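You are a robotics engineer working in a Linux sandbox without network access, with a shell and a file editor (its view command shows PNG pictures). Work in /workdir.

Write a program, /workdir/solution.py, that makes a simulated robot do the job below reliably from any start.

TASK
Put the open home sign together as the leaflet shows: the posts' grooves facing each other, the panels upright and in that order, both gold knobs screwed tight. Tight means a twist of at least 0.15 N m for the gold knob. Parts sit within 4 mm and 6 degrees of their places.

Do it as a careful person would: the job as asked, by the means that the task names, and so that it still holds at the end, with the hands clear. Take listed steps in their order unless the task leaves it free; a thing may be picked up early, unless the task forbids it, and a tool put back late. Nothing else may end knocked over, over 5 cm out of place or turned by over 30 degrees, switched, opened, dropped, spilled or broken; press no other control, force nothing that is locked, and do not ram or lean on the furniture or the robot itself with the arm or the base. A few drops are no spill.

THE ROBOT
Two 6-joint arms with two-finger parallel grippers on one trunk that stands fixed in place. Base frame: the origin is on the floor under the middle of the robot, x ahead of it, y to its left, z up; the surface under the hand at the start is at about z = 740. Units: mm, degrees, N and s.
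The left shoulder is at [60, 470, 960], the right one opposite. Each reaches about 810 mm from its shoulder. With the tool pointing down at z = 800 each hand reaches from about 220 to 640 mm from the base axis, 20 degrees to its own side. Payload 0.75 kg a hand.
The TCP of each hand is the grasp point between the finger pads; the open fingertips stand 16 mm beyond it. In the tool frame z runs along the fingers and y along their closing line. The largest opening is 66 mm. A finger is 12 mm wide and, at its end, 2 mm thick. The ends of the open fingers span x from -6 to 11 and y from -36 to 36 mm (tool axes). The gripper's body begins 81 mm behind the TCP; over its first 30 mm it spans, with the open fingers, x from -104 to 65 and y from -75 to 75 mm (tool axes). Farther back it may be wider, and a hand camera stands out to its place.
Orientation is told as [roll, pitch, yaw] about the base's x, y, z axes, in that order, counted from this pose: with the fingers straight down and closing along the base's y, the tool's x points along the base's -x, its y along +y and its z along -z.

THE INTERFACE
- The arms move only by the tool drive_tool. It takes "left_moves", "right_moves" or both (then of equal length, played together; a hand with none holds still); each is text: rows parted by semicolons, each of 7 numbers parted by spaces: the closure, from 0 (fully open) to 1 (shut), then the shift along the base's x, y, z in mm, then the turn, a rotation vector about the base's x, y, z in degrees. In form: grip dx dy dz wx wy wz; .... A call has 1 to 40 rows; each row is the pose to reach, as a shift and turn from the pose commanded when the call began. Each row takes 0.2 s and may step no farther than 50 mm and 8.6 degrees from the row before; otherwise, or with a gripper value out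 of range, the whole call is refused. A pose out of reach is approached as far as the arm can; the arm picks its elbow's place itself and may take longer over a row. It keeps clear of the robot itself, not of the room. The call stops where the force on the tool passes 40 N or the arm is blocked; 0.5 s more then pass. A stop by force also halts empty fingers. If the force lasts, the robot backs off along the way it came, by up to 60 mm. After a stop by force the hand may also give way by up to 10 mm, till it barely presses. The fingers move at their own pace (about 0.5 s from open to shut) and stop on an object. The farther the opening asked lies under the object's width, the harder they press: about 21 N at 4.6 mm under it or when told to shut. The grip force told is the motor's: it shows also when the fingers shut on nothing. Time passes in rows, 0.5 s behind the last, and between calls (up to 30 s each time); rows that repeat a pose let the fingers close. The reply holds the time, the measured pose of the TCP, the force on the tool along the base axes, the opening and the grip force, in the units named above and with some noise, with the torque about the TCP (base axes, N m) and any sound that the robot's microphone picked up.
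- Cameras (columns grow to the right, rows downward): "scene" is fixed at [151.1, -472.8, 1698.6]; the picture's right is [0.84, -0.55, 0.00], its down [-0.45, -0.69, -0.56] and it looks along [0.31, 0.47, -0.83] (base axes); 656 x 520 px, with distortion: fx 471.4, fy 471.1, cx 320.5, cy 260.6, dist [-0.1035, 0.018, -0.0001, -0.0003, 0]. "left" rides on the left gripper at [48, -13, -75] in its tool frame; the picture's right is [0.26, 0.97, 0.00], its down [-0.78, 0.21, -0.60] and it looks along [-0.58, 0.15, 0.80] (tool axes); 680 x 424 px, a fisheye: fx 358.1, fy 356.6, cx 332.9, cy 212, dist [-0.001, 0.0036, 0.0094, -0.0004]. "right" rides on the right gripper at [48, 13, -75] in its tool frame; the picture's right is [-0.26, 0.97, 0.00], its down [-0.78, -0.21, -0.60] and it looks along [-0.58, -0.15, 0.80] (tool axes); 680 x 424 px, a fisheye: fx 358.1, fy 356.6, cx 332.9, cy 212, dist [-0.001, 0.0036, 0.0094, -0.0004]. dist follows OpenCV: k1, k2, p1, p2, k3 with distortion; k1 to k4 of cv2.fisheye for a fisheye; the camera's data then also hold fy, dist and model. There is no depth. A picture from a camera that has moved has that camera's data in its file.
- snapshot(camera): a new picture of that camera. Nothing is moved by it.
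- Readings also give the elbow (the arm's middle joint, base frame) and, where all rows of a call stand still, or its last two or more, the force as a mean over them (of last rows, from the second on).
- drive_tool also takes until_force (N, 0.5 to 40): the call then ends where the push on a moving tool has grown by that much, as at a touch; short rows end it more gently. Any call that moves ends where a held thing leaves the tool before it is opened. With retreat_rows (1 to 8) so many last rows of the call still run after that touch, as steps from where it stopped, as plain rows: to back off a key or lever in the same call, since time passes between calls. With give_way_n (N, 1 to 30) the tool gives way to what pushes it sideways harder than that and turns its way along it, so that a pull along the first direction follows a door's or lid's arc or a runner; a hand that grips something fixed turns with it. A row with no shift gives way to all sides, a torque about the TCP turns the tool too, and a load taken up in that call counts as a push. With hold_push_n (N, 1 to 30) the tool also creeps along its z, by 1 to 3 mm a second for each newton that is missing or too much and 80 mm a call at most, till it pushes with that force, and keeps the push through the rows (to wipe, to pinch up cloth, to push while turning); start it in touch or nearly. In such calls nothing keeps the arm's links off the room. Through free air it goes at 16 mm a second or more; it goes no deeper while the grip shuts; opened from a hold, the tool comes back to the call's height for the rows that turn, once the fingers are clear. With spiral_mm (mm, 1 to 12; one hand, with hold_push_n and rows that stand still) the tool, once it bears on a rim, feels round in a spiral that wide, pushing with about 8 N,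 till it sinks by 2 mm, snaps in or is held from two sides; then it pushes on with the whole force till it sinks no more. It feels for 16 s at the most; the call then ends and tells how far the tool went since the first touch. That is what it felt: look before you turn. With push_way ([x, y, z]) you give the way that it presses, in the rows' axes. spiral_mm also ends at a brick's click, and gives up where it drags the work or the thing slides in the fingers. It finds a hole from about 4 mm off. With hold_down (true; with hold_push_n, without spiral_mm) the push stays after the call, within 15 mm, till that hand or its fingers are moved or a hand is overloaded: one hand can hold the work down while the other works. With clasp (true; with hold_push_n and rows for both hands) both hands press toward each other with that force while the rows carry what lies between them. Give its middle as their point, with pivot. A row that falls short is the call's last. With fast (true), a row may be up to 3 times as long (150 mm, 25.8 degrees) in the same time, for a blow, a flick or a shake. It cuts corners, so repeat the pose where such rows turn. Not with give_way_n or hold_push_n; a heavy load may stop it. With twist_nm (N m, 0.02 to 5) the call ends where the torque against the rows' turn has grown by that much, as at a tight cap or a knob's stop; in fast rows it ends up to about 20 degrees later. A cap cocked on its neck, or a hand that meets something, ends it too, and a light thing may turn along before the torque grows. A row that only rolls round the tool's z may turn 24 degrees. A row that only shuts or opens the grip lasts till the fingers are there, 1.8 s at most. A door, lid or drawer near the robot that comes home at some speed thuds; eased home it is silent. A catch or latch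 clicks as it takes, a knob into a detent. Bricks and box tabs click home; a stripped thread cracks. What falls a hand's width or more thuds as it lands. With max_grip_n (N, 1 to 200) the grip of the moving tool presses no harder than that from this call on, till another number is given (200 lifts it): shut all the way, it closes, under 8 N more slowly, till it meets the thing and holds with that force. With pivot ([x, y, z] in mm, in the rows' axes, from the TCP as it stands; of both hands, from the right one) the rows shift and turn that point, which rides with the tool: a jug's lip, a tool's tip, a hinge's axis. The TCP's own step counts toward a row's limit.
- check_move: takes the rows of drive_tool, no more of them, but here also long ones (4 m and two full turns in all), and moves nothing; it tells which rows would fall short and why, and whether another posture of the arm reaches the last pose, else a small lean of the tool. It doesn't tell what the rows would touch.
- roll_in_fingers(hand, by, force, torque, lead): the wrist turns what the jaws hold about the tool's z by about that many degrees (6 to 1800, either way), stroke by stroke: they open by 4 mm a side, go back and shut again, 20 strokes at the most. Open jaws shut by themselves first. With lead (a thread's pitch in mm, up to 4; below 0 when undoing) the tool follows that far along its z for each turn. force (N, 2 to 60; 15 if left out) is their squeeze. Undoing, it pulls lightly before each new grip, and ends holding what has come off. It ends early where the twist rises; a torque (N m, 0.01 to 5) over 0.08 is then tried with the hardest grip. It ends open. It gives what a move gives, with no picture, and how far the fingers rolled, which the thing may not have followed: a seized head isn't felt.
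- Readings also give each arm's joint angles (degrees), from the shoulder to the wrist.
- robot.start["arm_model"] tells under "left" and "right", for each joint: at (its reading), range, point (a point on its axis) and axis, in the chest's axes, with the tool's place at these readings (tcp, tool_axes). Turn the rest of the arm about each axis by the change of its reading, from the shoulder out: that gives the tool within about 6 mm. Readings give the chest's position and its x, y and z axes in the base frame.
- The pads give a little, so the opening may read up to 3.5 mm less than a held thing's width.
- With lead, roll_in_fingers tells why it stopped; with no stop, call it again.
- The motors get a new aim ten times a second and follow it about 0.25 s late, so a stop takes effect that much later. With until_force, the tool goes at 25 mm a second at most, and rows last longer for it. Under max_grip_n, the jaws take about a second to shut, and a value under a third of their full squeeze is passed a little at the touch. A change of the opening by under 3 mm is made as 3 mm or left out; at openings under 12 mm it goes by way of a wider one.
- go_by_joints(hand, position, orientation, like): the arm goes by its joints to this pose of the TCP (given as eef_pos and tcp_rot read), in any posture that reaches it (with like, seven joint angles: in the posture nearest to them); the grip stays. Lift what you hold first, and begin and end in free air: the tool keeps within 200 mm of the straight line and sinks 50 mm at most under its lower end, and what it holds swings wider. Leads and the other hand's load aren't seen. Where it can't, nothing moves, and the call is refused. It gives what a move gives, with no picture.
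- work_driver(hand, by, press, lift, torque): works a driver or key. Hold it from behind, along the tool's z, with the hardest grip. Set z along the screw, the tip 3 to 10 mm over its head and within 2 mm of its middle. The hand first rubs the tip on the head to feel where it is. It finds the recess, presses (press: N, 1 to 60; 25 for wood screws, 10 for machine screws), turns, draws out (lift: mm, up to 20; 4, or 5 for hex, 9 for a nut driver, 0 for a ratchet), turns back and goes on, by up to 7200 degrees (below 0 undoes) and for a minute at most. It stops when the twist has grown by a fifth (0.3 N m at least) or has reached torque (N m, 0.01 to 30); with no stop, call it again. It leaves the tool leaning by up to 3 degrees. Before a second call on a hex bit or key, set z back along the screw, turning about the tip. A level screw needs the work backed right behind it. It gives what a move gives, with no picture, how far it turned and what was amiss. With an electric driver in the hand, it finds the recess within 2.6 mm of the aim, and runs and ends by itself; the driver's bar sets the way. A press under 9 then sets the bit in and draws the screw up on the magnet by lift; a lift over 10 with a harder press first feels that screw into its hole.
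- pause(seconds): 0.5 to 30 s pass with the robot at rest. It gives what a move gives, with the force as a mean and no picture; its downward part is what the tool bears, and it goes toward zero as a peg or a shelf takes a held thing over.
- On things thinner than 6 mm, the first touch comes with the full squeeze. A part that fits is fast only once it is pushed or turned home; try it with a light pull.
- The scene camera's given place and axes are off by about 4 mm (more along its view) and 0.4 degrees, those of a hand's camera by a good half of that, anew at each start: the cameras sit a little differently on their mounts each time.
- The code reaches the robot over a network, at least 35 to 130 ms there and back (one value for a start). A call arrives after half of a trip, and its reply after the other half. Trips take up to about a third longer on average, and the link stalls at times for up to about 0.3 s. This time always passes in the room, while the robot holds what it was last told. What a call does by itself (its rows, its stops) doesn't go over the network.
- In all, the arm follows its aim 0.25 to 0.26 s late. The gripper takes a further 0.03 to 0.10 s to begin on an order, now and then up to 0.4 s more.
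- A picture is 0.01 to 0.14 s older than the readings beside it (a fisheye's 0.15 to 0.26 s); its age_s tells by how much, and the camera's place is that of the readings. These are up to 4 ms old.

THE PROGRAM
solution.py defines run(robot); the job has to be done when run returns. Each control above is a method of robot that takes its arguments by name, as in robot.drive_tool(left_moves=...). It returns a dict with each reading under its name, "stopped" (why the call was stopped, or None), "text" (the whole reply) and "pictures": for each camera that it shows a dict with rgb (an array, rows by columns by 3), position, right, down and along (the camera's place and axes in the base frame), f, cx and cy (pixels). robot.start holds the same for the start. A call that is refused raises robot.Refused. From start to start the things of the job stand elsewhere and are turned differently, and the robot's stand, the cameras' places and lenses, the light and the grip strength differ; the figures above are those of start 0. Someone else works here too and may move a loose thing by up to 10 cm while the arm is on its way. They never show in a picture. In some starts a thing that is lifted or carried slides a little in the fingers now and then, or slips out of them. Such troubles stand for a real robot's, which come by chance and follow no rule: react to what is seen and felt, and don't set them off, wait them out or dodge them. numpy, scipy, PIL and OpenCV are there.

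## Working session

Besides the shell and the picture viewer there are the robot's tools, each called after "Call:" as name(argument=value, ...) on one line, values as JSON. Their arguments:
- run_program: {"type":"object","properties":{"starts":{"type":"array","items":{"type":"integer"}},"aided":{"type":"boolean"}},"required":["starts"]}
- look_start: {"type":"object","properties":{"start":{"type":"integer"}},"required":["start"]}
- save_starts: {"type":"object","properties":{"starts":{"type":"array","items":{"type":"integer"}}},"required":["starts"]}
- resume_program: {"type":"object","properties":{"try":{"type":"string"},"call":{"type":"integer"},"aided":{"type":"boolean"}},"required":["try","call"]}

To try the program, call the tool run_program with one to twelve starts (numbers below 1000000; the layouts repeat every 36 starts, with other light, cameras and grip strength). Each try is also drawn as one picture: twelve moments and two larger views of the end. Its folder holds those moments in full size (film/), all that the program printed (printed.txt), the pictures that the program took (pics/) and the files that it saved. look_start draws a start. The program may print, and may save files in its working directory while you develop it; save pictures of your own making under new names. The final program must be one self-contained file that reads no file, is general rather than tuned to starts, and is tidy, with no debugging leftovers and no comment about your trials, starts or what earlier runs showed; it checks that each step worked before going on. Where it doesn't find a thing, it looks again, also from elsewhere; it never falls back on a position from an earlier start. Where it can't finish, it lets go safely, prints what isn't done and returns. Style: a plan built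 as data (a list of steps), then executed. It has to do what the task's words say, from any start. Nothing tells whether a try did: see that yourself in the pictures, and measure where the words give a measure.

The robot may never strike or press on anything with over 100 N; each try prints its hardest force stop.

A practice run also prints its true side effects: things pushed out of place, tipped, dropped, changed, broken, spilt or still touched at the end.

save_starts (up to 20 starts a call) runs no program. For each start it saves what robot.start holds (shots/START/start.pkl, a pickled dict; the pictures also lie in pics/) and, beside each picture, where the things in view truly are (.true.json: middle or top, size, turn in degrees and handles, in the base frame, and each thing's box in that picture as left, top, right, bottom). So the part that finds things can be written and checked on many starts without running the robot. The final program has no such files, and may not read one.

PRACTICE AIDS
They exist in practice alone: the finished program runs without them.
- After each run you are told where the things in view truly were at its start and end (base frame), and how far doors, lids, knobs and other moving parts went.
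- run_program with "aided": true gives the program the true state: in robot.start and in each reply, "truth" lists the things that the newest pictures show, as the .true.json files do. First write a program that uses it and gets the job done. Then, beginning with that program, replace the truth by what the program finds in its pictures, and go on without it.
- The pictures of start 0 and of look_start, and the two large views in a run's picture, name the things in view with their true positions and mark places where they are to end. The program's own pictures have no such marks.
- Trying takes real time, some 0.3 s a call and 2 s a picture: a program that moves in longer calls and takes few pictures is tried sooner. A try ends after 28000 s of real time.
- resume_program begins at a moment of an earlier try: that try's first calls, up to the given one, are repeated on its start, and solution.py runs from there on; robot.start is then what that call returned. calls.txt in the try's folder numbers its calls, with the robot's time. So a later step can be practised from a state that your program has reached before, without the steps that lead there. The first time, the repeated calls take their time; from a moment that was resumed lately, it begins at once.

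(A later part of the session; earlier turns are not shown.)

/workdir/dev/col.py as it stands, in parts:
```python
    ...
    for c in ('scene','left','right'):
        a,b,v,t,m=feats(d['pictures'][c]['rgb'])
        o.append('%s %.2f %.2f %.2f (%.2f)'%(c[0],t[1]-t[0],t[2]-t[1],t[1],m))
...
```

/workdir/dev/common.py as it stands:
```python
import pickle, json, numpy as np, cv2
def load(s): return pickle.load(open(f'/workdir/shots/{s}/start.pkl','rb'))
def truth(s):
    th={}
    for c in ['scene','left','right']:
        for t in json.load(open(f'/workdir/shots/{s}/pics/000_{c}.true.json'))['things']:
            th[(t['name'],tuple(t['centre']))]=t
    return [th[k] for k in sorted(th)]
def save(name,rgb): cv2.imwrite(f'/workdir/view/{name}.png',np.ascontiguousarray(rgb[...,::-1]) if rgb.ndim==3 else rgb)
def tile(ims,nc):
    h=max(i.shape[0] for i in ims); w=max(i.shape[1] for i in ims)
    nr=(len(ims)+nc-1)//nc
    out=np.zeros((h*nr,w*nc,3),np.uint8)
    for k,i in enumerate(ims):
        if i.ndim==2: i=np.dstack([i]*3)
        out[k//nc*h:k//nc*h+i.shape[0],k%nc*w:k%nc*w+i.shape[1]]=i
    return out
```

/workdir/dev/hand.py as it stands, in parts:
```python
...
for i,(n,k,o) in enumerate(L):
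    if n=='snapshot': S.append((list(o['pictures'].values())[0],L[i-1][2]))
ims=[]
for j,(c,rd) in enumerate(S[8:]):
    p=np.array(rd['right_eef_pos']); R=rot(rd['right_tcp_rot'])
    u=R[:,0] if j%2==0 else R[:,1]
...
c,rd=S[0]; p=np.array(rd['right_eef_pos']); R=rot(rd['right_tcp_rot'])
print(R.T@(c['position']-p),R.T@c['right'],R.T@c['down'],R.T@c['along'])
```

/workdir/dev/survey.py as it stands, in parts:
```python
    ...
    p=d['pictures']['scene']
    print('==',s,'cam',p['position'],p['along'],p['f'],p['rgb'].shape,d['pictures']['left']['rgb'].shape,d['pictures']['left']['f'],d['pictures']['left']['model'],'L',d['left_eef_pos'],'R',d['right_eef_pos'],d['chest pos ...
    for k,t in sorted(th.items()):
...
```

View /workdir/view/a0.png

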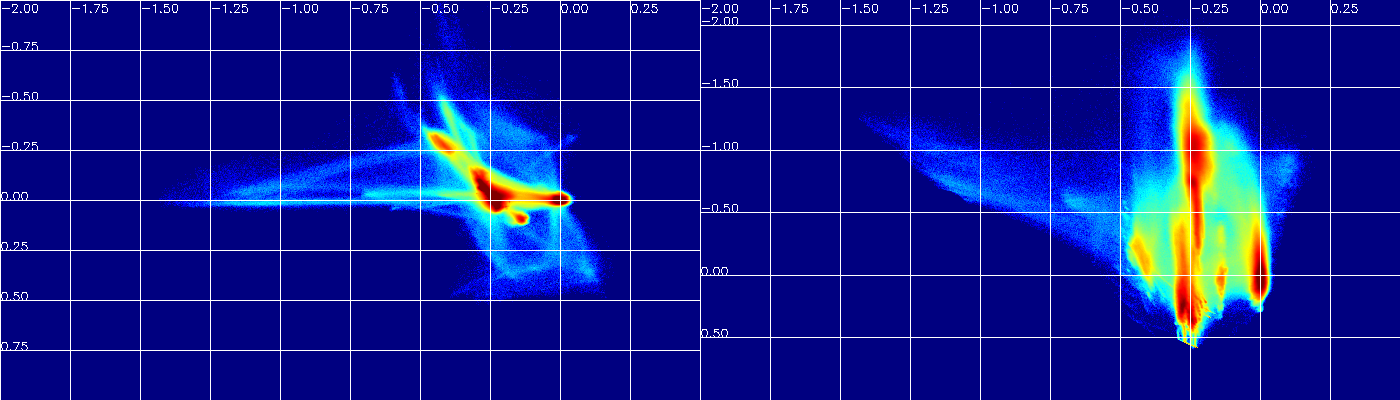

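```bash
mkdir -p /workdir/src; cd /workdir/src; cat > a_base.py <<'E'
"""Assembles the open home sign: foot, two posts, three panels, top rail, two knobs.

Units are mm, radians and N. A pose is a 4 x 4 matrix in the base frame. The arms' readings are
off by some degrees, so one filter estimates the parts' poses together with the arms' and the
cameras' errors by fitting models of the parts to the pictures. Every fine move is aimed by it.
"""
import heapq
import itertools
from collections import namedtuple

import cv2
import numpy as np
from scipy import ndimage
from scipy.spatial import ConvexHull
from scipy.spatial.transform import Rotation

DEG = np.pi / 180
UP = np.array([0.0, 0.0, 1.0])
SIDES = ("left", "right")


class Trouble(Exception):
    """A step did not work out."""


# ---------------------------------------------------------------- poses

def turn(vector):
    return Rotation.from_rotvec(vector).as_matrix()


def turn_vector(matrix):
    return Rotation.from_matrix(matrix).as_rotvec()


def about_y(angle):
    c, s = np.cos(angle), np.sin(angle)
    return np.array([[c, 0.0, s], [0.0, 1.0, 0.0], [-s, 0.0, c]])


def about_z(angle):
    c, s = np.cos(angle), np.sin(angle)
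    return np.array([[c, -s, 0.0], [s, c, 0.0], [0.0, 0.0, 1.0]])


def frame(place=(0, 0, 0), axes=None):
    pose = np.eye(4)
    pose[:3, 3] = place
    if axes is not None:
        pose[:3, :3] = axes
    return pose


def flat(x, y, z, yaw=0.0):
    return frame((x, y, z), about_z(yaw))


def inverse(pose):
    return frame(-pose[:3, :3].T @ pose[:3, 3], pose[:3, :3].T)


def carry(pose, points):
    return np.asarray(points, float) @ pose[:3, :3].T + pose[:3, 3]


def shifted(pose, by):
    return frame(by) @ pose


def raised(pose, height):
    return shifted(pose, UP * height)


def yaw_of(pose):
    return np.arctan2(pose[1, 0], pose[0, 0])


def lean_of(pose):
    return np.arccos(np.clip(pose[2, 2], -1, 1))


def wrap(angle, period=2 * np.pi):
    return (angle + period / 2) % period - period / 2


def gap(start, goal):
    """Shift and turn that lead from one pose to the other, along the base axes."""
    return np.r_[goal[:3, 3] - start[:3, 3], turn_vector(goal[:3, :3] @ start[:3, :3].T)]


def moved(pose, step):
    return frame(pose[:3, 3] + step[:3], turn(step[3:]) @ pose[:3, :3])


def size(vector):
    return float(np.linalg.norm(vector))


def unit(vectors):
    return vectors / (np.linalg.norm(vectors, axis=-1, keepdims=True) + 1e-12)


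def adjoint(pose):
    """Maps a small motion in the pose's own axes to a twist about the base's origin."""
    out = np.zeros((6, 6))
    out[:3, :3] = out[3:, 3:] = pose[:3, :3]
    out[:3, 3:] = np.cross(pose[:3, 3], pose[:3, :3].T).T
    return out


E
cat > b_shapes.py <<'E'
# ---------------------------------------------------------------- shapes of the parts

TABLE, WHITE, DARK, WOOD, GOLD, RED, BLUE, BRASS, STEEL, ROBOT = range(10)

TABLE_Z = 740.0
FOOT_SIZE = (270.0, 100.0, 24.0)
SOCKET_X = 98.0
SOCKET_FLOOR = 6.0
POST_WIDTH, POST_HEIGHT, STUD_TOP = 20.0, 158.0, 175.0
BLOCK_HOLE_Y, BLOCK_FLOOR = 40.0, 6.0
SLOT_FLOOR = 8.0
PANEL_LENGTH, PANEL_THICKNESS = 189.0, 5.0
PANELS = {"white panel": (WHITE, 32.0, -60.0), "blue panel": (BLUE, 68.0, 60.0),
          "red panel": (RED, 36.0, 0.0)}
RAIL_SIZE = (244.0, 26.0, 12.0)
KNOB_RADIUS, KNOB_HEIGHT = 12.5, 29.0


class Solid:
    """A convex piece of a shape, with its faces and the edges that a picture can show."""

    def __init__(self, points, paint, outlined=True):
        self.points = np.array(points, float)
        self.paint = paint
        hull = ConvexHull(self.points)
        self.planes = np.unique(hull.equations.round(5), axis=0)
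        self.middle = (self.points.min(0) + self.points.max(0)) / 2
        self.radius = np.linalg.norm(self.points - self.middle, axis=1).max()
        self.edges = []
        for face, others in enumerate(hull.neighbors if outlined else []):
            for other in others[others > face]:
                normals = hull.equations[[face, other], :3]
                if normals[0] @ normals[1] < 0.9999:
                    ends = np.intersect1d(hull.simplices[face], hull.simplices[other])
                    self.edges.append(np.vstack([self.points[ends], normals]))
        self.edges = np.reshape(self.edges, (-1, 4, 3))

    def hits(self, origin, rays):
        """Distance along each ray to the solid (inf for a miss) and the normal there."""
        depth, normal = np.full(len(rays), np.inf), np.zeros((len(rays), 3))
        to = self.middle - origin
        near = np.flatnonzero(to @ to - (rays @ to) ** 2 < self.radius ** 2)
        slope = rays[near] @ self.planes[:, :3].T + 1e-12
        reach = -(self.planes[:, :3] @ origin + self.planes[:, 3]) / slope
        entries = np.where(slope < 0, reach, -np.inf)
        entry = entries.max(1)
        hit = (entry > 0) & (entry < np.where(slope > 0, reach, np.inf).min(1))
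        depth[near[hit]] = entry[hit]
        normal[near[hit]] = self.planes[entries[hit].argmax(1), :3]
        return depth, normal


def box(xs, ys, zs, paint, outlined=True):
    return Solid(list(itertools.product(xs, ys, zs)), paint, outlined)


def slab(length, width, height, paint):
    return box((-length / 2, length / 2), (-width / 2, width / 2), (0, height), paint)


def lathe(profile, paint, x=0.0, sides=20, outlined=True):
    """A round solid from (radius, height) pairs."""
    angles = np.arange(sides) * 2 * np.pi / sides
    return Solid([(x + r * np.cos(a), r * np.sin(a), z) for r, z in profile for a in angles],
                 paint, outlined)


def foot_shape():
    top = FOOT_SIZE[2]
    solids = [slab(*FOOT_SIZE, DARK)]
    for x in (-SOCKET_X, SOCKET_X):
        solids.append(box((x - 16, x + 16), (-16, 16), (top - 1, top + 0.05), GOLD))
        solids.append(box((x - 11, x + 11), (-11, 11), (top - 1, top + 0.1), DARK, False))
    return solids


def post_shape():
    return [slab(POST_WIDTH, POST_WIDTH, POST_HEIGHT, WHITE),
            box((9, 10.05), (-3.5, 3.5), (0, POST_HEIGHT + 0.05), STEEL, False),
            lathe([(3, POST_HEIGHT), (3, STUD_TOP)], STEEL, sides=10, outlined=False)]


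def rail_shape():
    top = RAIL_SIZE[2]
    holes = [lathe([(3.6, top - 1), (3.6, top + 0.05)], STEEL, x, 12) for x in (-SOCKET_X, SOCKET_X)]
    return [slab(*RAIL_SIZE, WHITE)] + holes


def knob_shape():
    ball = [(11.5 * np.cos(a), KNOB_HEIGHT - 11.5 + 11.5 * np.sin(a)) for a in np.arange(-30, 90, 19) * DEG]
    return [lathe([(KNOB_RADIUS, 0), (KNOB_RADIUS, 13)], BRASS), lathe(ball, BRASS)]


SHAPES = {
    "foot": foot_shape(),
    "post": post_shape(),
    "rail": rail_shape(),
    "knob": knob_shape(),
    "block": [slab(70, 160, 28, WOOD)],
    "stand": [slab(120, 170, 19, WOOD)],
    **{name: [slab(PANEL_LENGTH, PANEL_THICKNESS, height, paint)]
       for name, (paint, height, _) in PANELS.items()},
}

FINGER = [
    [(11, 0, 15), (11, 1.2, 15), (2, 0, 14), (2, 1.2, 14), (22, 5.5, -41), (22, 22, -37),
     (-25, 5.5, -45), (-25, 22, -45), (17, 16, -16), (-14, 16, -20)],
    [(x, y, z) for x, z in [(22, -40), (28, -44), (30, -51), (28, -58), (22, -62), (21, -85),
                            (-22, -85), (-30, -52), (-25, -42)] for y in (6.5, 26.5)],
]
FINGERS = {sign: [Solid(np.multiply(part, (1, sign, 1)), ROBOT, False) for part in FINGER] for sign in (1, -1)}
HAND_BODY = [box((-24, 24), (-77, 77), (-104, -78), ROBOT, False),
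             box((-42, 30), (-34, 34), (-235, -100), ROBOT, False),
             box((-108, -40), (-28, 28), (-142, -98), ROBOT, False),
             box((24, 65), (-26, 26), (-100, -72), ROBOT, False)]


E
cat > c_kin.py <<'E'
# ---------------------------------------------------------------- arm geometry

TOOL_DOWN = np.diag([-1.0, 1.0, -1.0])


def pose_from_reading(reply, side):
    axes = Rotation.from_euler("xyz", reply[side + "_tcp_rot"], degrees=True).as_matrix()
    return frame(reply[side + "_eef_pos"], axes @ TOOL_DOWN)


class Linkage:
    """Kinematics of one arm: heading, shoulder, elbow, forearm roll, wrist pitch, tool roll."""

    LOW = np.array([-170, -95, 16, -150, 8, -171]) * DEG
    HIGH = np.array([170, 68, 165, 150, 122, 171]) * DEG

    def __init__(self, start, side):
        model = start["arm_model"][side]
        shoulder, elbow, wrist = (np.array(model["point"][k]) for k in (1, 3, 5))
        self.shoulder = shoulder + start["chest position"]
        self.upper, self.fore = size(elbow - shoulder), size(wrist - elbow)
        self.hand = size(model["tcp"] - wrist)
        self.bend = np.arccos((elbow - shoulder)[2] / self.upper) - abs(model["at"][1]) * DEG * np.sign(model["at"][1])
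        if size((elbow - shoulder)[:2] - (wrist - shoulder)[:2]) > size((wrist - shoulder)[:2]):
            self.bend = -np.arccos((elbow - shoulder)[2] / self.upper) - model["at"][1] * DEG

    def chain(self, q):
        """The tool's pose, with a point on each joint's axis and these axes."""
        heading = about_z(q[0])
        forearm = heading @ about_y(q[1] + q[2])
        rolled = forearm @ about_z(q[3])
        axes = rolled @ about_y(q[4]) @ about_z(q[5])
        elbow = self.shoulder + heading @ about_y(q[1] + self.bend)[:, 2] * self.upper
        wrist = elbow + forearm[:, 2] * self.fore
        points = np.array([self.shoulder, self.shoulder, elbow, wrist, wrist, wrist])
        lines = np.array([UP, heading[:, 1], heading[:, 1], forearm[:, 2], rolled[:, 1], axes[:, 2]])
        return frame(wrist + axes[:, 2] * self.hand, axes), points, lines

    def pose(self, q):
        return self.chain(q)[0]

    def jacobian(self, q, point=None):
        """Shift of a point (the TCP if none is given) and turn of the tool for each joint."""
        pose, points, lines = self.chain(q)
        point = pose[:3, 3] if point is None else point
        return np.vstack([np.cross(lines, point - points).T, lines.T])

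    def span(self, pose):
        """Distance from the shoulder to the wrist."""
        return size(pose[:3, 3] - pose[:3, 2] * self.hand - self.shoulder)

    def joints(self, pose):
        wrist = pose[:3, 3] - pose[:3, 2] * self.hand - self.shoulder
        cosine = (wrist @ wrist - self.upper ** 2 - self.fore ** 2) / (2 * self.upper * self.fore)
        elbow = np.arccos(np.clip(cosine, -1, 1))
        heading = np.arctan2(wrist[1], wrist[0])
        upper = np.arctan2(size(wrist[:2]), wrist[2]) - np.arctan2(
            self.fore * np.sin(elbow), self.upper + self.fore * np.cos(elbow))
        rest = (about_z(heading) @ about_y(upper + elbow)).T @ pose[:3, :3]
        return np.array([heading, upper - self.bend, elbow + self.bend, np.arctan2(rest[1, 2], rest[0, 2]),
                         np.arccos(np.clip(rest[2, 2], -1, 1)), np.arctan2(rest[2, 1], -rest[2, 0])])

    def sag(self, q):
        """Torque on each joint (N m) from the weight of the forearm and the hand."""
        pose, points, lines = self.chain(q)
        weights = [((points[1] + points[2]) / 2, 8.0, 2), ((points[2] + points[3]) / 2, 9.0, 3),
                   (carry(pose, (-8, 0, -120)), 8.0, 6)]
        torque = np.zeros(6)
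        for place, weight, joints in weights:
            moment = np.cross(place - points[:joints], -UP * weight) / 1000
            torque[:joints] += (moment * lines[:joints]).sum(1)
        return torque


E
cat > d_belief.py <<'E'
# ---------------------------------------------------------------- what is believed about the scene

class Belief:
    """The joint covariance of all estimated poses and errors."""

    def __init__(self):
        self.cov = np.zeros((0, 0))
        self.nodes = []

    def add(self, node, spread):
        n = len(self.cov)
        self.cov = np.pad(self.cov, (0, len(spread)))
        self.cov[n:, n:] = np.diag(np.square(spread))
        self.nodes.append(node)
        return slice(n, n + len(spread))

    def widen(self, part, spread):
        self.cov[part, part] += np.diag(np.square(spread))

    def forget(self, part, spread):
        self.cov[part, :] = 0
        self.cov[:, part] = 0
        self.widen(part, spread)

    def root(self):
        """A matrix whose product with its transpose is the covariance."""
        scale = np.sqrt(np.maximum(np.diag(self.cov), 0)) + 1e-9
        values, vectors = np.linalg.eigh(self.cov / np.outer(scale, scale))
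        keep = values > 1e-9
        return scale[:, None] * vectors[:, keep] * np.sqrt(values[keep])

    def values(self):
        return [node.value.copy() for node in self.nodes]

    def restore(self, values, change=None):
        for node, value in zip(self.nodes, values):
            node.value = value.copy()
            if change is not None:
                node.absorb(change[node.part])


class Node:
    """A frame whose pose in its parent's frame is estimated."""

    def __init__(self, belief, parent, value, spread):
        self.belief, self.parent, self.value = belief, parent, value
        self.part = belief.add(self, spread)

    @property
    def pose(self):
        return self.value if self.parent is None else self.parent.pose @ self.value

    @property
    def place(self):
        return self.pose[:3, 3]

    def twists(self):
        """How the frame moves with each estimated quantity."""
        out = np.zeros((6, len(self.belief.cov))) if self.parent is None else self.parent.twists()
        out[:, self.part] += adjoint(self.pose)
        return out

    def absorb(self, change):
        self.value = self.value @ frame(change[:3], turn(change[3:]))

    def hang_on(self, parent):
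        """Lets the frame ride with another one from now on, where it is."""
        pose, twists = self.pose, self.twists()
        if parent is not None:
            twists = twists - parent.twists()
        change = np.eye(len(self.belief.cov))
        change[self.part] = np.linalg.solve(adjoint(pose), twists)
        self.belief.cov = change @ self.belief.cov @ change.T
        self.parent, self.value = parent, pose if parent is None else inverse(parent.pose) @ pose

    def put(self, parent, value, spread):
        self.parent, self.value = parent, value
        self.belief.forget(self.part, spread)

    def loosen(self, spread):
        self.belief.widen(self.part, spread)

    def doubt(self, other, point=(0, 0, 0)):
        """Standard deviations of a point's place and of the turn against another frame, in own axes."""
        rows = np.linalg.solve(adjoint(self.pose @ frame(point)), self.twists() - other.twists())
        return np.sqrt(np.maximum(np.diag(rows @ self.belief.cov @ rows.T), 0))

    def expect(self, pose, spread, other=None):
        """Takes in that the frame lies at this pose in the other one, as far as spread is finite."""
        twists = self.twists() - (0 if other is None else other.twists())
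        miss = inverse(self.pose) @ (pose if other is None else other.pose @ pose)
        known = np.isfinite(spread)
        rows = np.linalg.solve(adjoint(self.pose), twists)[known]
        cov = self.belief.cov
        gain = cov @ rows.T @ np.linalg.inv(rows @ cov @ rows.T + np.diag(np.square(spread)[known]))
        self.belief.restore(self.belief.values(), gain @ np.r_[miss[:3, 3], turn_vector(miss[:3, :3])][known])
        self.belief.cov = cov - gain @ rows @ cov


def spread(shift, degrees):
    return np.r_[np.broadcast_to(shift, 3), np.broadcast_to(degrees, 3) * DEG].astype(float)


class Thing(Node):
    def __init__(self, belief, name, kind):
        super().__init__(belief, None, np.eye(4), np.zeros(6))
        self.name, self.kind, self.solids = name, kind, SHAPES[kind]
        self.known = False


E
cat > e_vision.py <<'E'
# ---------------------------------------------------------------- pictures

# Mean and deviation of log(green / red), log(blue / green) and log(green), counted from the table's.
PAINTS = {
    TABLE: [((0.0, 0.0, -0.05), (0.05, 0.04, 0.3)), ((-0.06, 0.0, -0.55), (0.05, 0.04, 0.3))],
    WHITE: [((-0.245, -0.005, 0.15), (0.045, 0.045, 0.27))],
    DARK: [((-0.235, 0.02, -1.1), (0.055, 0.055, 0.33))],
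    WOOD: [((-0.42, -0.29, -0.25), (0.06, 0.07, 0.33))],
    GOLD: [((-0.42, -0.48, -0.15), (0.07, 0.14, 0.35))],
    RED: [((-1.0, -0.02, -0.9), (0.25, 0.08, 0.35))],
    BLUE: [((-0.12, 0.32, -1.0), (0.13, 0.1, 0.35))],
    BRASS: [((-0.17, -0.3, -0.4), (0.1, 0.11, 0.4))],
}
ALIKE = {WOOD: (WOOD, GOLD), GOLD: (GOLD, WOOD, BRASS), BRASS: (BRASS, GOLD, WOOD), STEEL: (DARK,), ROBOT: (DARK,)}
CONTRAST = np.array([[0.33, 0.34, 0.33], [-1.5, 1.5, 0.0], [0.0, -1.2, 1.2]], np.float32)


def sample(image, spots):
    """Bilinear values at an array of (column, row) spots, 0 outside the picture."""
    points = spots.reshape(-1, 2).astype(np.float32)
    count = len(points)
    points = np.pad(points, ((0, -count % 512 or 512 * (count == 0)), (0, 0))).reshape(-1, 512, 2)
    values = cv2.remap(image, points, None, cv2.INTER_LINEAR)
    return values.reshape((-1,) + image.shape[2:])[:count].reshape(spots.shape[:-1] + image.shape[2:])


class Picture:
    """A picture with its lens, and for each paint how likely each pixel is to show it."""

    def __init__(self, data, camera, table_colour=None):
        self.camera, self.lens = camera, data
        rgb = np.asarray(data["rgb"], np.float32)
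        self.size = np.array(rgb.shape[1::-1])
        logs = np.log(cv2.GaussianBlur(rgb, (0, 0), 0.7) + 8)
        tone = np.dstack([logs[..., 1] - logs[..., 0], logs[..., 2] - logs[..., 1], logs[..., 1]])
        teal = (tone[..., 0] > 0.13) & (tone[..., 0] < 0.6) & (np.abs(tone[..., 1]) < 0.16) & (tone[..., 2] > 4.1)
        self.table_colour = np.median(tone[teal], 0) if teal.mean() > 0.02 else table_colour
        if self.table_colour is None:
            self.table_colour = np.array([0.24, 0.0, 5.0], np.float32)
        tone -= self.table_colour
        odds = np.zeros((len(PAINTS),) + rgb.shape[:2], np.float32)
        for paint, modes in PAINTS.items():
            for mean, deviation in modes:
                distance = np.square((tone - np.float32(mean)) / np.float32(deviation)).sum(2)
                odds[paint] += (1 + distance / 8) ** -5.5 / np.float32(np.prod(deviation) * len(modes))
        self.odds = odds / (odds.sum(0) + 0.3)
        self.contrast = cv2.GaussianBlur(rgb, (0, 0), 0.6) @ CONTRAST.T * np.exp(5 - self.table_colour[2])
        self.maps = {}

    def chance(self, paint, blur=0):
        if (paint, blur) not in self.maps:
            plain = self.odds[list(ALIKE.get(paint, (paint,)))].sum(0)
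            self.maps[paint, blur] = cv2.GaussianBlur(plain, (0, 0), blur) if blur else plain
        return self.maps[paint, blur]

    def project(self, points):
        x, y, z = np.moveaxis(carry(inverse(self.camera.pose), points), -1, 0)
        lens, k = self.lens, self.lens["dist"]
        if lens["model"] == "fisheye":
            radius = np.hypot(x, y) + 1e-9
            angle = np.arctan2(radius, z)
            a = np.minimum(angle, 1.3) ** 2
            scale = angle * (1 + a * (k[0] + a * (k[1] + a * (k[2] + a * k[3])))) / radius
            x, y = x * scale, y * scale
        else:
            x, y = x / np.maximum(z, 1), y / np.maximum(z, 1)
            a = np.minimum(x * x + y * y, 1.5)
            scale = 1 + a * (k[0] + a * (k[1] + a * k[4]))
            x, y = (x * scale + 2 * k[2] * x * y + k[3] * (a + 2 * x * x),
                    y * scale + 2 * k[3] * x * y + k[2] * (a + 2 * y * y))
        return np.stack([lens["f"] * x + lens["cx"], lens["fy"] * y + lens["cy"]], -1)

    def inside(self, spots, border):
        return ((spots > border) & (spots < self.size - 1 - border)).all(-1)

    def slopes(self, points):
        """Spots of the points, and how these move with the points."""
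        spots = self.project(points)
        return spots, np.stack([(self.project(points + 0.01 * axis) - spots) / 0.01 for axis in np.eye(3)], -1)


def camera_pose(data):
    axes = np.column_stack([data["right"], data["down"], data["along"]])
    return frame(data["position"], turn(turn_vector(axes)))


def cast(origin, rays, bodies):
    """Distance, paint, normal and owner of the first of the (owner, pose, solids) that each ray meets."""
    depth, normal = np.full(len(rays), np.inf), np.zeros((len(rays), 3))
    paint, owner = np.full(len(rays), TABLE), np.full(len(rays), None)
    for body, pose, solids in bodies:
        own_origin, own_rays = carry(inverse(pose), origin), rays @ pose[:3, :3]
        for solid in solids:
            reach, facing = solid.hits(own_origin, own_rays)
            nearer = reach < depth
            depth[nearer], paint[nearer], owner[nearer] = reach[nearer], solid.paint, body
            normal[nearer] = facing[nearer] @ pose[:3, :3].T
    return depth, paint, normal, owner


class Outline:
    """Points along the edges of some things that a camera should see, with the paints beside them."""

    SPACING = 4.0

    def __init__(self, picture, things, bodies):
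        self.picture, self.things = picture, things
        eye, focal = picture.camera.place, picture.lens["f"]
        found = [self.edge_points(k, n, solid, thing.pose, eye, focal)
                 for k, thing in enumerate(things) for n, solid in enumerate(thing.solids) if len(solid.edges)]
        self.owner, self.own, self.local, self.along, self.outward, self.group = (np.concatenate(a) for a in zip(*found))
        points, along = self.points(), self.directions(self.along)
        rays, distance = unit(points - eye), np.linalg.norm(points - eye, axis=1)
        aside = unit(np.cross(rays, along))
        aside *= np.where((aside * self.directions(self.outward)).sum(1) < 0, -1, 1)[:, None]
        offsets = np.array([-0.05, -1.6, 1.6, 5.0, -5.0]) / focal
        fans = unit(rays + offsets[:, None, None] * aside)
        depth, paint, normal, _ = (a.reshape((len(offsets), -1) + a.shape[1:])
                                   for a in cast(eye, fans.reshape(-1, 3), bodies))
        crease = (paint[1] == paint[2]) & (paint[1] != BRASS) & ((normal[1] * normal[2]).sum(1) < 0.8)
        keep = picture.inside(picture.project(points), 5) & (np.abs(depth[0] - distance) < 1.2)
        keep &= (paint[1] == self.own) & (paint[0] == self.own) & (crease | (paint[1] != paint[2]))
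        keep &= ~((paint == ROBOT) & (depth < distance + 25)).any(0)
        keep &= ~(crease & np.isin(paint[3:], (STEEL, TABLE)).any(0) & (self.own == WHITE))
        keep &= (paint[2] != STEEL) & ~((paint[2] == ROBOT) & (self.own == DARK))
        self.beside, self.crease, self.aside = paint[2], crease, aside
        for name in ("owner", "own", "local", "along", "group", "beside", "crease", "aside"):
            setattr(self, name, getattr(self, name)[keep])

    def edge_points(self, owner, number, solid, pose, eye, focal):
        eye = carry(inverse(pose), eye)
        start, end, first, second = solid.edges.transpose(1, 0, 2)
        ray = unit((start + end) / 2 - eye)
        facing = np.array([(first * ray).sum(1), (second * ray).sum(1)]) < 0
        sharp = (first * second).sum(1) < 0.5
        shown = (facing[0] != facing[1]) | (sharp & facing[0])
        seen_length = np.linalg.norm(unit(end - eye) - unit(start - eye), axis=1) * focal * shown
        ends = np.cumsum(seen_length)
        spacing = self.SPACING if ends[-1] > 200 else self.SPACING / 2
        marks = np.arange(spacing / 2, ends[-1], spacing)
        k = np.searchsorted(ends, marks)
        share = 1 - (ends[k] - marks) / seen_length[k]
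        long_edge = seen_length[k] > 15
        clear = ~long_edge | (np.minimum(share, 1 - share) * seen_length[k] > 2.5)
        k, share, long_edge = k[clear], share[clear], long_edge[clear]
        outward = np.where((facing[0] & facing[1])[:, None], first - second, first + second)
        side = (np.arctan2(outward[k, 1], outward[k, 0]) // (np.pi / 2)).astype(int) + 990
        return (np.full(len(k), owner), np.full(len(k), solid.paint), start[k] + share[:, None] * (end - start)[k],
                unit(end - start)[k], outward[k], (owner * 10 + number) * 1000 + np.where(long_edge, k, side))

    def poses(self):
        return np.array([thing.pose for thing in self.things])[self.owner]

    def directions(self, local):
        return np.einsum("nij,nj->ni", self.poses()[:, :3, :3], local)

    def points(self):
        return self.directions(self.local) + self.poses()[:, :3, 3]

    def linearise(self):
        """Spots, outward normals, pixels per mm, and the spots' motion with each estimated quantity."""
        points = self.points()
        spots, slopes = self.picture.slopes(points)
        along = unit(np.einsum("nij,nj->ni", slopes, self.directions(self.along)))
        normals = along[:, ::-1] * (1, -1)
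        normals *= np.sign(np.einsum("ni,nij,nj->n", normals, slopes, self.aside))[:, None]
        lever = np.concatenate([slopes, np.cross(points[:, None], slopes)], 2)
        camera = self.picture.camera.twists()
        motion = np.zeros((len(points), 2, camera.shape[1]))
        for k, thing in enumerate(self.things):
            motion[self.owner == k] = lever[self.owner == k] @ (thing.twists() - camera)
        return spots, normals, np.linalg.norm(slopes, axis=2).mean(1), motion

    def search(self, root, random):
        """The guess, in units of root, that lays the outline best on the borders of its paints."""
        spots, normals, _, motion = self.linearise()
        border = np.flatnonzero(~self.crease & (self.own != STEEL))
        border = border[::len(border) // 350 + 1]
        if len(border) < 8:
            return np.zeros(root.shape[1])
        spots, normals, paints = spots[border], normals[border], self.own[border]
        ways, extent, basis = np.linalg.svd((motion[border] @ root).reshape(-1, root.shape[1]), full_matrices=False)
        count = int(np.clip((extent / np.sqrt(len(border)) > 0.5).sum(), 1, 10))
        ways = (ways[:, :count] * extent[:count]).T.reshape(count, -1)
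        mean, cov = np.zeros(count), np.eye(count) * 1.5
        for _ in range(8):
            width = np.sqrt(np.trace(ways.T[::7] @ cov @ ways[:, ::7]) / len(ways.T[::7]))
            if width < 0.7:
                break
            blur = 6 if width > 14 else 3 if width > 4 else 1.5
            guesses = np.vstack([mean, random.multivariate_normal(mean, cov, 1500 if width > 8 else 400)])
            there = spots + (guesses @ ways).reshape(len(guesses), -1, 2)
            score = -0.15 * np.square(guesses).sum(1)
            for paint in np.unique(paints):
                mine, chance = paints == paint, self.picture.chance(paint, blur)
                step = normals[mine] * blur
                inner, outer = there[:, mine] - step, there[:, mine] + step
                score += ((sample(chance, inner) - sample(chance, outer)) * self.picture.inside(outer, 0)).sum(1)
            best = guesses[np.argsort(-score)[:25]]
            mean, cov = best[:8].mean(0), np.cov(best.T).reshape(count, count) * 0.8 + cov * 0.08
        return basis[:count].T @ mean

    def measure(self, spots, normals, width):
        """Offset along the normals of the edge that suits each point best, and how clear it is."""
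        reach = np.ceil(min(2.5 * width.max(), 14) + 3)
        steps = np.arange(-reach, reach + 0.1, 0.5)
        lines = spots[:, None] + steps[None, :, None] * normals[:, None]
        along = normals[:, None, ::-1] * (1, -1)
        profile = sum(sample(self.picture.contrast, lines + along * k) for k in (-1.3, 0, 1.3)) / 3
        strength = np.zeros(lines.shape[:2])
        strength[:, 1:-1] = np.linalg.norm(profile[:, 2:] - profile[:, :-2], axis=2)
        suits = np.ones(lines.shape[:2])
        for paint in np.unique(self.own):
            mine = self.own == paint
            chance = sample(self.picture.chance(paint), lines[mine])
            inner, outer = np.roll(chance, 3, 1), np.roll(chance, -4, 1)
            if paint == STEEL:
                rising = np.gradient(profile[mine, :, 0], axis=1) > 0
                suits[mine] = np.where(rising, 1.0, 0.01)
            else:
                suits[mine] = (0.03 + inner) * (0.08 + np.where(self.crease[mine, None], outer, 1 - outer))
        peak = (strength >= np.roll(strength, 1, 1)) & (strength > np.roll(strength, -1, 1)) & (strength > 2.2)
        peak &= self.picture.inside(lines, 1.5) & (np.abs(steps) < reach - 2)
        clarity = np.minimum(strength / 9, 1) * np.minimum(suits * 2, 1) * peak
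        score = clarity * strength ** 0.3 * np.exp(-0.5 * (steps / width[:, None]) ** 2)
        k = np.clip(score.argmax(1), 1, len(steps) - 2)
        rows = np.arange(len(k))
        before, here, after = strength[rows, k - 1], strength[rows, k], strength[rows, k + 1]
        fine = np.clip(0.5 * (before - after) / (before - 2 * here + after - 1e-6), -0.5, 0.5)
        return steps[k] + 0.5 * fine, clarity[rows, k]


Match = namedtuple("Match", "points share")


def match(belief, picture, things, bodies, random):
    """Fits the belief to a picture. Gives the new covariance and how well each thing's outline agrees."""
    start, root = belief.values(), belief.root()
    outline = Outline(picture, things, bodies())
    if len(outline.own) < 6:
        return belief.cov, {thing: Match(0, 0.0) for thing in things}
    guess = outline.search(root, random)
    information = np.eye(len(guess))
    for round_, limit in enumerate([4.0, 3.0, 2.2, 1.6, 1.2, 1.0, 1.0]):
        belief.restore(start, root @ guess)
        if round_ in (0, 2, 5):
            outline = Outline(picture, things, bodies())
            if len(outline.own) < 6:
                return belief.cov, {thing: Match(0, 0.0) for thing in things}
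        spots, normals, scale, motion = outline.linearise()
        rows = np.einsum("ni,nij->nj", normals, motion) @ root
        width = np.minimum(np.sqrt(np.square(rows).sum(1) + 1 + (0.3 * scale) ** 2), limit * (1 + 0.2 * scale))
        offset, clarity = outline.measure(spots, normals, width)
        _, group, members = np.unique(outline.group, return_inverse=True, return_counts=True)
        bias = (0.25 ** 2 + (0.15 * scale) ** 2) * np.where(outline.crease | (outline.own == BRASS), 3, 1)
        weight = clarity / (0.4 ** 2 + members[group] / 2 * bias)
        step = np.zeros(len(guess))
        for _ in range(4):
            miss = (offset - rows @ step) / width
            trust = weight / (1 + (miss / 0.9) ** 2) ** 2
            information = np.eye(len(guess)) + rows.T @ (rows * trust[:, None])
            step = np.linalg.solve(information, rows.T @ (trust * offset) - guess)
        guess = guess + step
    belief.restore(start, root @ guess)
    outline.miss, outline.clarity = offset - rows @ step, clarity
    picture.outline = outline
    agrees = (np.abs(outline.miss) < 1.0 + 0.35 * scale) & (clarity > 0.25)
    result = {}
    for k, thing in enumerate(things):
        mine = (outline.owner == k) & ~outline.crease
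        result[thing] = Match(int(mine.sum()), float(agrees[mine].mean()) if mine.any() else 0.0)
    return root @ np.linalg.solve(information, root.T), result


E
cd ../dev; cat > lib.py <<'E'
import glob as _g
for _f in sorted(_g.glob('/workdir/src/[a-y]_*.py')): exec(compile(open(_f).read(),_f,'exec'))
import pickle, json, time
from common import load, truth, save, tile
KIND={'black sign foot':'foot','white grooved post':'post','white times panel':'white panel','blue sale panel':'blue panel','red open home panel':'red panel','white top rail':'rail','gold knob':'knob','post block':'block','panel stand':'stand'}
def true_pose(t): return flat(t['centre'][0],t['centre'][1],t['foot_top_z'][0],t['yaw']*DEG)
def overlay(pic,z=2,outline=None):
    o=outline or pic.outline
    im=cv2.resize((255*(pic.lens['rgb']/255.)**.8).astype(np.uint8),None,fx=z,fy=z,interpolation=cv2.INTER_CUBIC)
    sp=pic.project(o.points())
    miss=getattr(o,'miss',np.zeros(len(sp))); cl=getattr(o,'clarity',np.ones(len(sp)))
    for s,m,c,cr in zip(sp,miss,cl,o.crease):
        col=(255,0,255) if c<.25 else (255,0,0) if abs(m)>1.2 else (0,120,255) if cr else (0,255,0)
        cv2.circle(im,(int(((s[0]+.5)*z-.5)*16),int(((s[1]+.5)*z-.5)*16)),16,col,-1,cv2.LINE_AA,4)
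    return im
def finger_bodies(tool,w): return [(None,tool@frame((0,s*w/2,0)),FINGERS[s]) for s in (1,-1)]
E
cat > t1.py <<'E'
from lib import *
import sys
s=int(sys.argv[1])
L=pickle.load(open(f'../runs/008_start{s}/log.pkl','rb')); st=L[0][2]
rnd=np.random.default_rng(0); ims=[]; out=[]
lk={sd:Linkage(st,sd) for sd in SIDES}; print([(l.bend/DEG,l.upper,l.fore,l.hand) for l in lk.values()])
for i,(n,k,o) in enumerate(L):
    if n!='snapshot' or k['camera']=='scene': continue
    sd=k['camera']; d=o['pictures'][sd]; rd=L[i-1][2]
    B=Belief(); T=pose_from_reading(rd,sd)
    tool=Node(B,None,T,spread(8,3)); cam=Node(B,tool,inverse(T)@camera_pose(d),spread(0.01,0.01))
    things=[]
    for t in truth(s):
        if t['name'] not in KIND: continue
        th=Thing(B,t['name'],KIND[t['name']]); th.put(None,true_pose(t),spread((.4,.4,.1),(.1,.1,.4))); things.append(th)
    t0=time.time(); pic=Picture(d,cam)
    bodies=lambda:[(t,t.pose,t.solids) for t in things]+finger_bodies(tool.pose,66)
    cov,res=match(B,pic,things,bodies,rnd)
    g=gap(T,tool.pose)
    print(i,sd,g[:3].round(1),(g[3:]/DEG).round(1),' '.join('%s %d %.2f'%(t.kind[:5],m.points,m.share) for t,m in res.items() if m.points),'%.1fs'%(time.time()-t0))
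    ims.append(overlay(pic,1)); out.append((i,sd,T,tool.pose))
pickle.dump(out,open(f'fit{s}.pkl','wb'))
save('a0',tile(ims[::3],3))
E
python3 t1.py 7 | cut -c1-190
```

```text
[(np.float64(11.234366545351232), 305.823494846292, 299.99523329546423, 199.72776471988067), (np.float64(11.230443849435797), 305.86823960653385, 300.03031513498763, 199.72375922758914)]
8 right [-1.  -2.   2.3] [-0.3  0.6  1.4] foot 266 0.91 knob 40 0.90 block 75 0.92 post 47 1.00 post 42 0.88 rail 57 0.95 0.3s
10 right [-2.7 -0.1  3.2] [-0.7  0.2  1.1] foot 260 0.55 blue  45 0.96 knob 38 0.84 knob 31 0.94 stand 33 0.97 block 18 0.72 red p 40 0.97 0.3s
12 right [-1.6  1.1  1.9] [-1.1 -0.1  1.1] foot 211 0.55 blue  26 0.88 knob 15 0.93 knob 34 0.94 stand 4 0.25 block 28 0.89 post 53 0.89 rail 13 1.00 0.3s
15 right [ 1.3 -3.8  3.9] [-0.5  0.8  1.3] foot 198 0.86 knob 43 0.95 block 54 0.94 post 49 0.98 post 29 0.90 rail 28 1.00 0.3s
17 right [ 1.7 -2.4  3.5] [-0.4  0.6  1.5] foot 197 0.63 blue  23 0.87 knob 28 0.93 knob 45 0.71 stand 53 0.62 block 26 0.96 red p 35 1.00 post 29 0.93 white 44 0.98 0.3s
21 right [-0.5  2.5  2.1] [-0.8  0.3  1.1] foot 210 0.62 blue  12 0.33 knob 43 0.88 stand 15 0.73 block 43 1.00 post 30 1.00 post 38 1.00 white 3 0.67 rail 50 0.98 0.3s
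23 right [-1.2 -1.1  5. ] [-0.3  0.8  1.1] foot 257 0.58 blue  53 0.81 knob 35 0.97 knob 38 0.87 stand 42 0.88 block 32 0.81 red p 44 0.95 post 35 0.83 rail 1 0.00 0.3s
25 right [-0.5 -3.4  4.8] [-0.   0.7  1.2] foot 246 0.85 blue  7 1.00 knob 33 0.94 block 65 1.00 post 49 0.96 post 36 0.97 rail 54 0.98 0.3s
27 right [ 1.6 -2.7  3.9] [-0.3  0.8  1.4] foot 247 0.66 blue  15 1.00 knob 55 0.58 stand 19 0.53 block 55 0.98 red p 22 1.00 post 47 0.72 post 24 0.88 white 25 0.96 rail 18 0.94 0.4s
30 right [-2.9 -2.   5.3] [-0.   0.7  1.2] foot 169 0.87 blue  59 0.97 knob 12 0.92 knob 31 0.90 stand 81 1.00 block 39 0.92 red p 74 0.99 post 25 0.88 post 12 1.00 white 74 1.00 rail 26 0.8
32 right [-2.8 -2.   5.3] [-0.   0.7  1.2] foot 166 0.86 blue  69 0.99 knob 23 1.00 knob 28 0.93 stand 115 0.99 block 23 0.87 red p 68 1.00 post 29 0.97 white 70 1.00 rail 16 0.81 0.3s
34 right [-0.8 -3.   4.3] [0.2 0.8 1.2] foot 138 0.63 blue  72 0.88 knob 18 1.00 knob 26 0.96 stand 111 0.92 block 39 1.00 red p 88 0.99 post 33 0.85 post 11 1.00 white 61 1.00 rail 31 0.97 
36 right [-3.  -1.4  5.3] [0.  0.6 1.2] foot 106 0.82 blue  72 0.90 knob 21 0.95 knob 28 1.00 stand 77 0.97 red p 67 1.00 white 69 1.00 0.3s
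38 right [-0.7 -1.6  5.7] [0.1 1.1 1.1] foot 192 0.76 blue  79 0.90 knob 37 0.92 stand 120 0.99 block 32 0.88 red p 96 1.00 post 14 0.93 white 70 0.96 rail 4 1.00 0.3s
40 right [-1.8 -3.   6.2] [0.5 0.4 1.2] foot 122 0.72 blue  62 0.90 knob 18 0.94 knob 24 1.00 stand 79 0.95 block 40 0.90 red p 60 1.00 post 27 0.89 post 27 1.00 white 82 0.96 rail 26 0.81 0
43 right [ 0.  -4.8  5.8] [-1.3  0.5  1. ] foot 107 0.78 knob 28 0.79 knob 39 0.92 block 71 0.99 post 53 1.00 post 52 1.00 rail 72 0.96 0.3s
46 right [ 0.6 -3.9  4.7] [-0.6  0.6  1.2] foot 119 0.81 knob 41 0.88 knob 25 0.88 block 83 1.00 post 53 0.98 post 44 1.00 rail 67 0.97 0.3s
51 left [0.3 3.5 4.4] [-1.4  3.8  4.7] foot 39 0.21 knob 41 0.85 block 93 0.95 post 31 1.00 post 42 1.00 rail 102 0.91 0.3s
53 left [-3.   7.7  1.5] [-0.5  3.7  4.4] foot 104 0.61 blue  11 0.91 knob 32 0.97 stand 10 1.00 block 75 0.96 red p 10 1.00 post 39 1.00 post 23 0.91 rail 67 0.90 0.3s
56 left [0.  0.9 3.6] [-1.2  2.7  4.1] foot 172 0.61 blue  15 0.80 knob 34 0.97 stand 50 0.86 block 65 0.69 red p 19 0.89 post 26 0.96 post 31 0.81 white 25 0.92 rail 72 0.94 0.3s
58 left [1.7 5.6 6. ] [-0.7  3.7  3.3] foot 89 0.66 knob 30 0.83 knob 33 0.85 stand 6 0.50 block 82 0.99 post 17 1.00 post 19 1.00 white 3 1.00 rail 66 0.89 0.3s
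61 left [-0.8  0.8  3.8] [-1.8  3.3  4.8] foot 174 0.62 blue  21 0.86 knob 44 0.84 stand 47 0.89 block 91 0.79 red p 21 0.95 post 43 1.00 post 42 0.98 white 22 0.82 0.3s
63 left [-1.4 -1.2  4.8] [-2.3  2.6  5. ] foot 127 0.66 blue  25 0.56 knob 44 0.89 stand 41 0.66 block 88 0.62 red p 38 0.84 post 51 0.88 post 51 1.00 white 40 0.70 rail 9 1.00 0.3s
66 left [1.5 5.3 6.4] [-0.5  3.6  3.9] foot 121 0.70 knob 16 0.94 knob 27 0.89 block 70 0.99 post 29 1.00 post 36 1.00 rail 56 0.96 0.2s
69 left [-1.   2.4  3.3] [-1.5  2.1  3.2] foot 113 0.65 knob 16 0.69 knob 39 0.97 block 97 0.93 post 44 0.98 post 35 0.94 0.3s
72 left [0.3 6.4 4.4] [-1.1  3.3  4.1] foot 59 0.53 knob 42 0.86 block 127 0.99 post 38 0.97 post 42 1.00 rail 73 0.92 0.3s
75 left [ 2.3 11.   9.7] [-1.7  3.7  4.5] foot 210 0.66 blue  35 0.74 knob 31 0.13 stand 53 0.53 block 19 0.00 red p 27 0.85 post 10 0.10 white 24 0.88 0.3s
78 left [2.5 7.9 3.5] [-0.8  4.4  4.3] foot 198 0.54 blue  19 0.95 knob 30 0.97 stand 5 0.40 block 72 0.99 post 55 1.00 post 43 1.00 rail 40 0.97 0.3s
80 left [0.2 4.  3. ] [-1.4  3.5  4.3] foot 240 0.62 blue  33 1.00 knob 16 0.94 knob 33 1.00 stand 62 0.89 red p 30 0.87 white 27 0.93 0.3s
82 left [-2.6  2.8  2.2] [-2.2  3.2  4.5] foot 241 0.66 blue  14 0.86 knob 50 0.98 stand 40 0.50 block 42 0.95 red p 28 0.89 post 40 0.90 white 28 1.00 0.3s
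84 left [2.6 5.7 3.6] [-1.3  4.4  4.9] foot 246 0.56 blue  39 0.74 knob 44 0.91 stand 58 0.81 block 32 1.00 red p 40 1.00 post 24 1.00 white 27 0.93 0.3s
87 left [ 2.1 -1.8  5.7] [-3.3  1.   5.2] foot 50 0.70 blue  25 0.08 knob 32 0.94 knob 17 0.88 stand 13 0.85 block 47 0.98 post 22 0.91 post 48 0.98 rail 123 0.54 0.3s
90 left [ 0.3 -1.1  1.5] [-2.   1.6  4.6] foot 52 0.65 knob 38 0.92 knob 15 0.87 block 50 0.98 post 36 0.97 rail 138 0.93 0.3s
93 left [ 1.5 -0.7  6.8] [-3.4  1.1  5.3] foot 83 0.64 blue  28 0.04 knob 3 0.67 stand 23 0.74 block 64 0.69 red p 29 0.72 post 46 0.91 post 49 0.98 white 28 0.54 rail 123 0.66 0.3s
```

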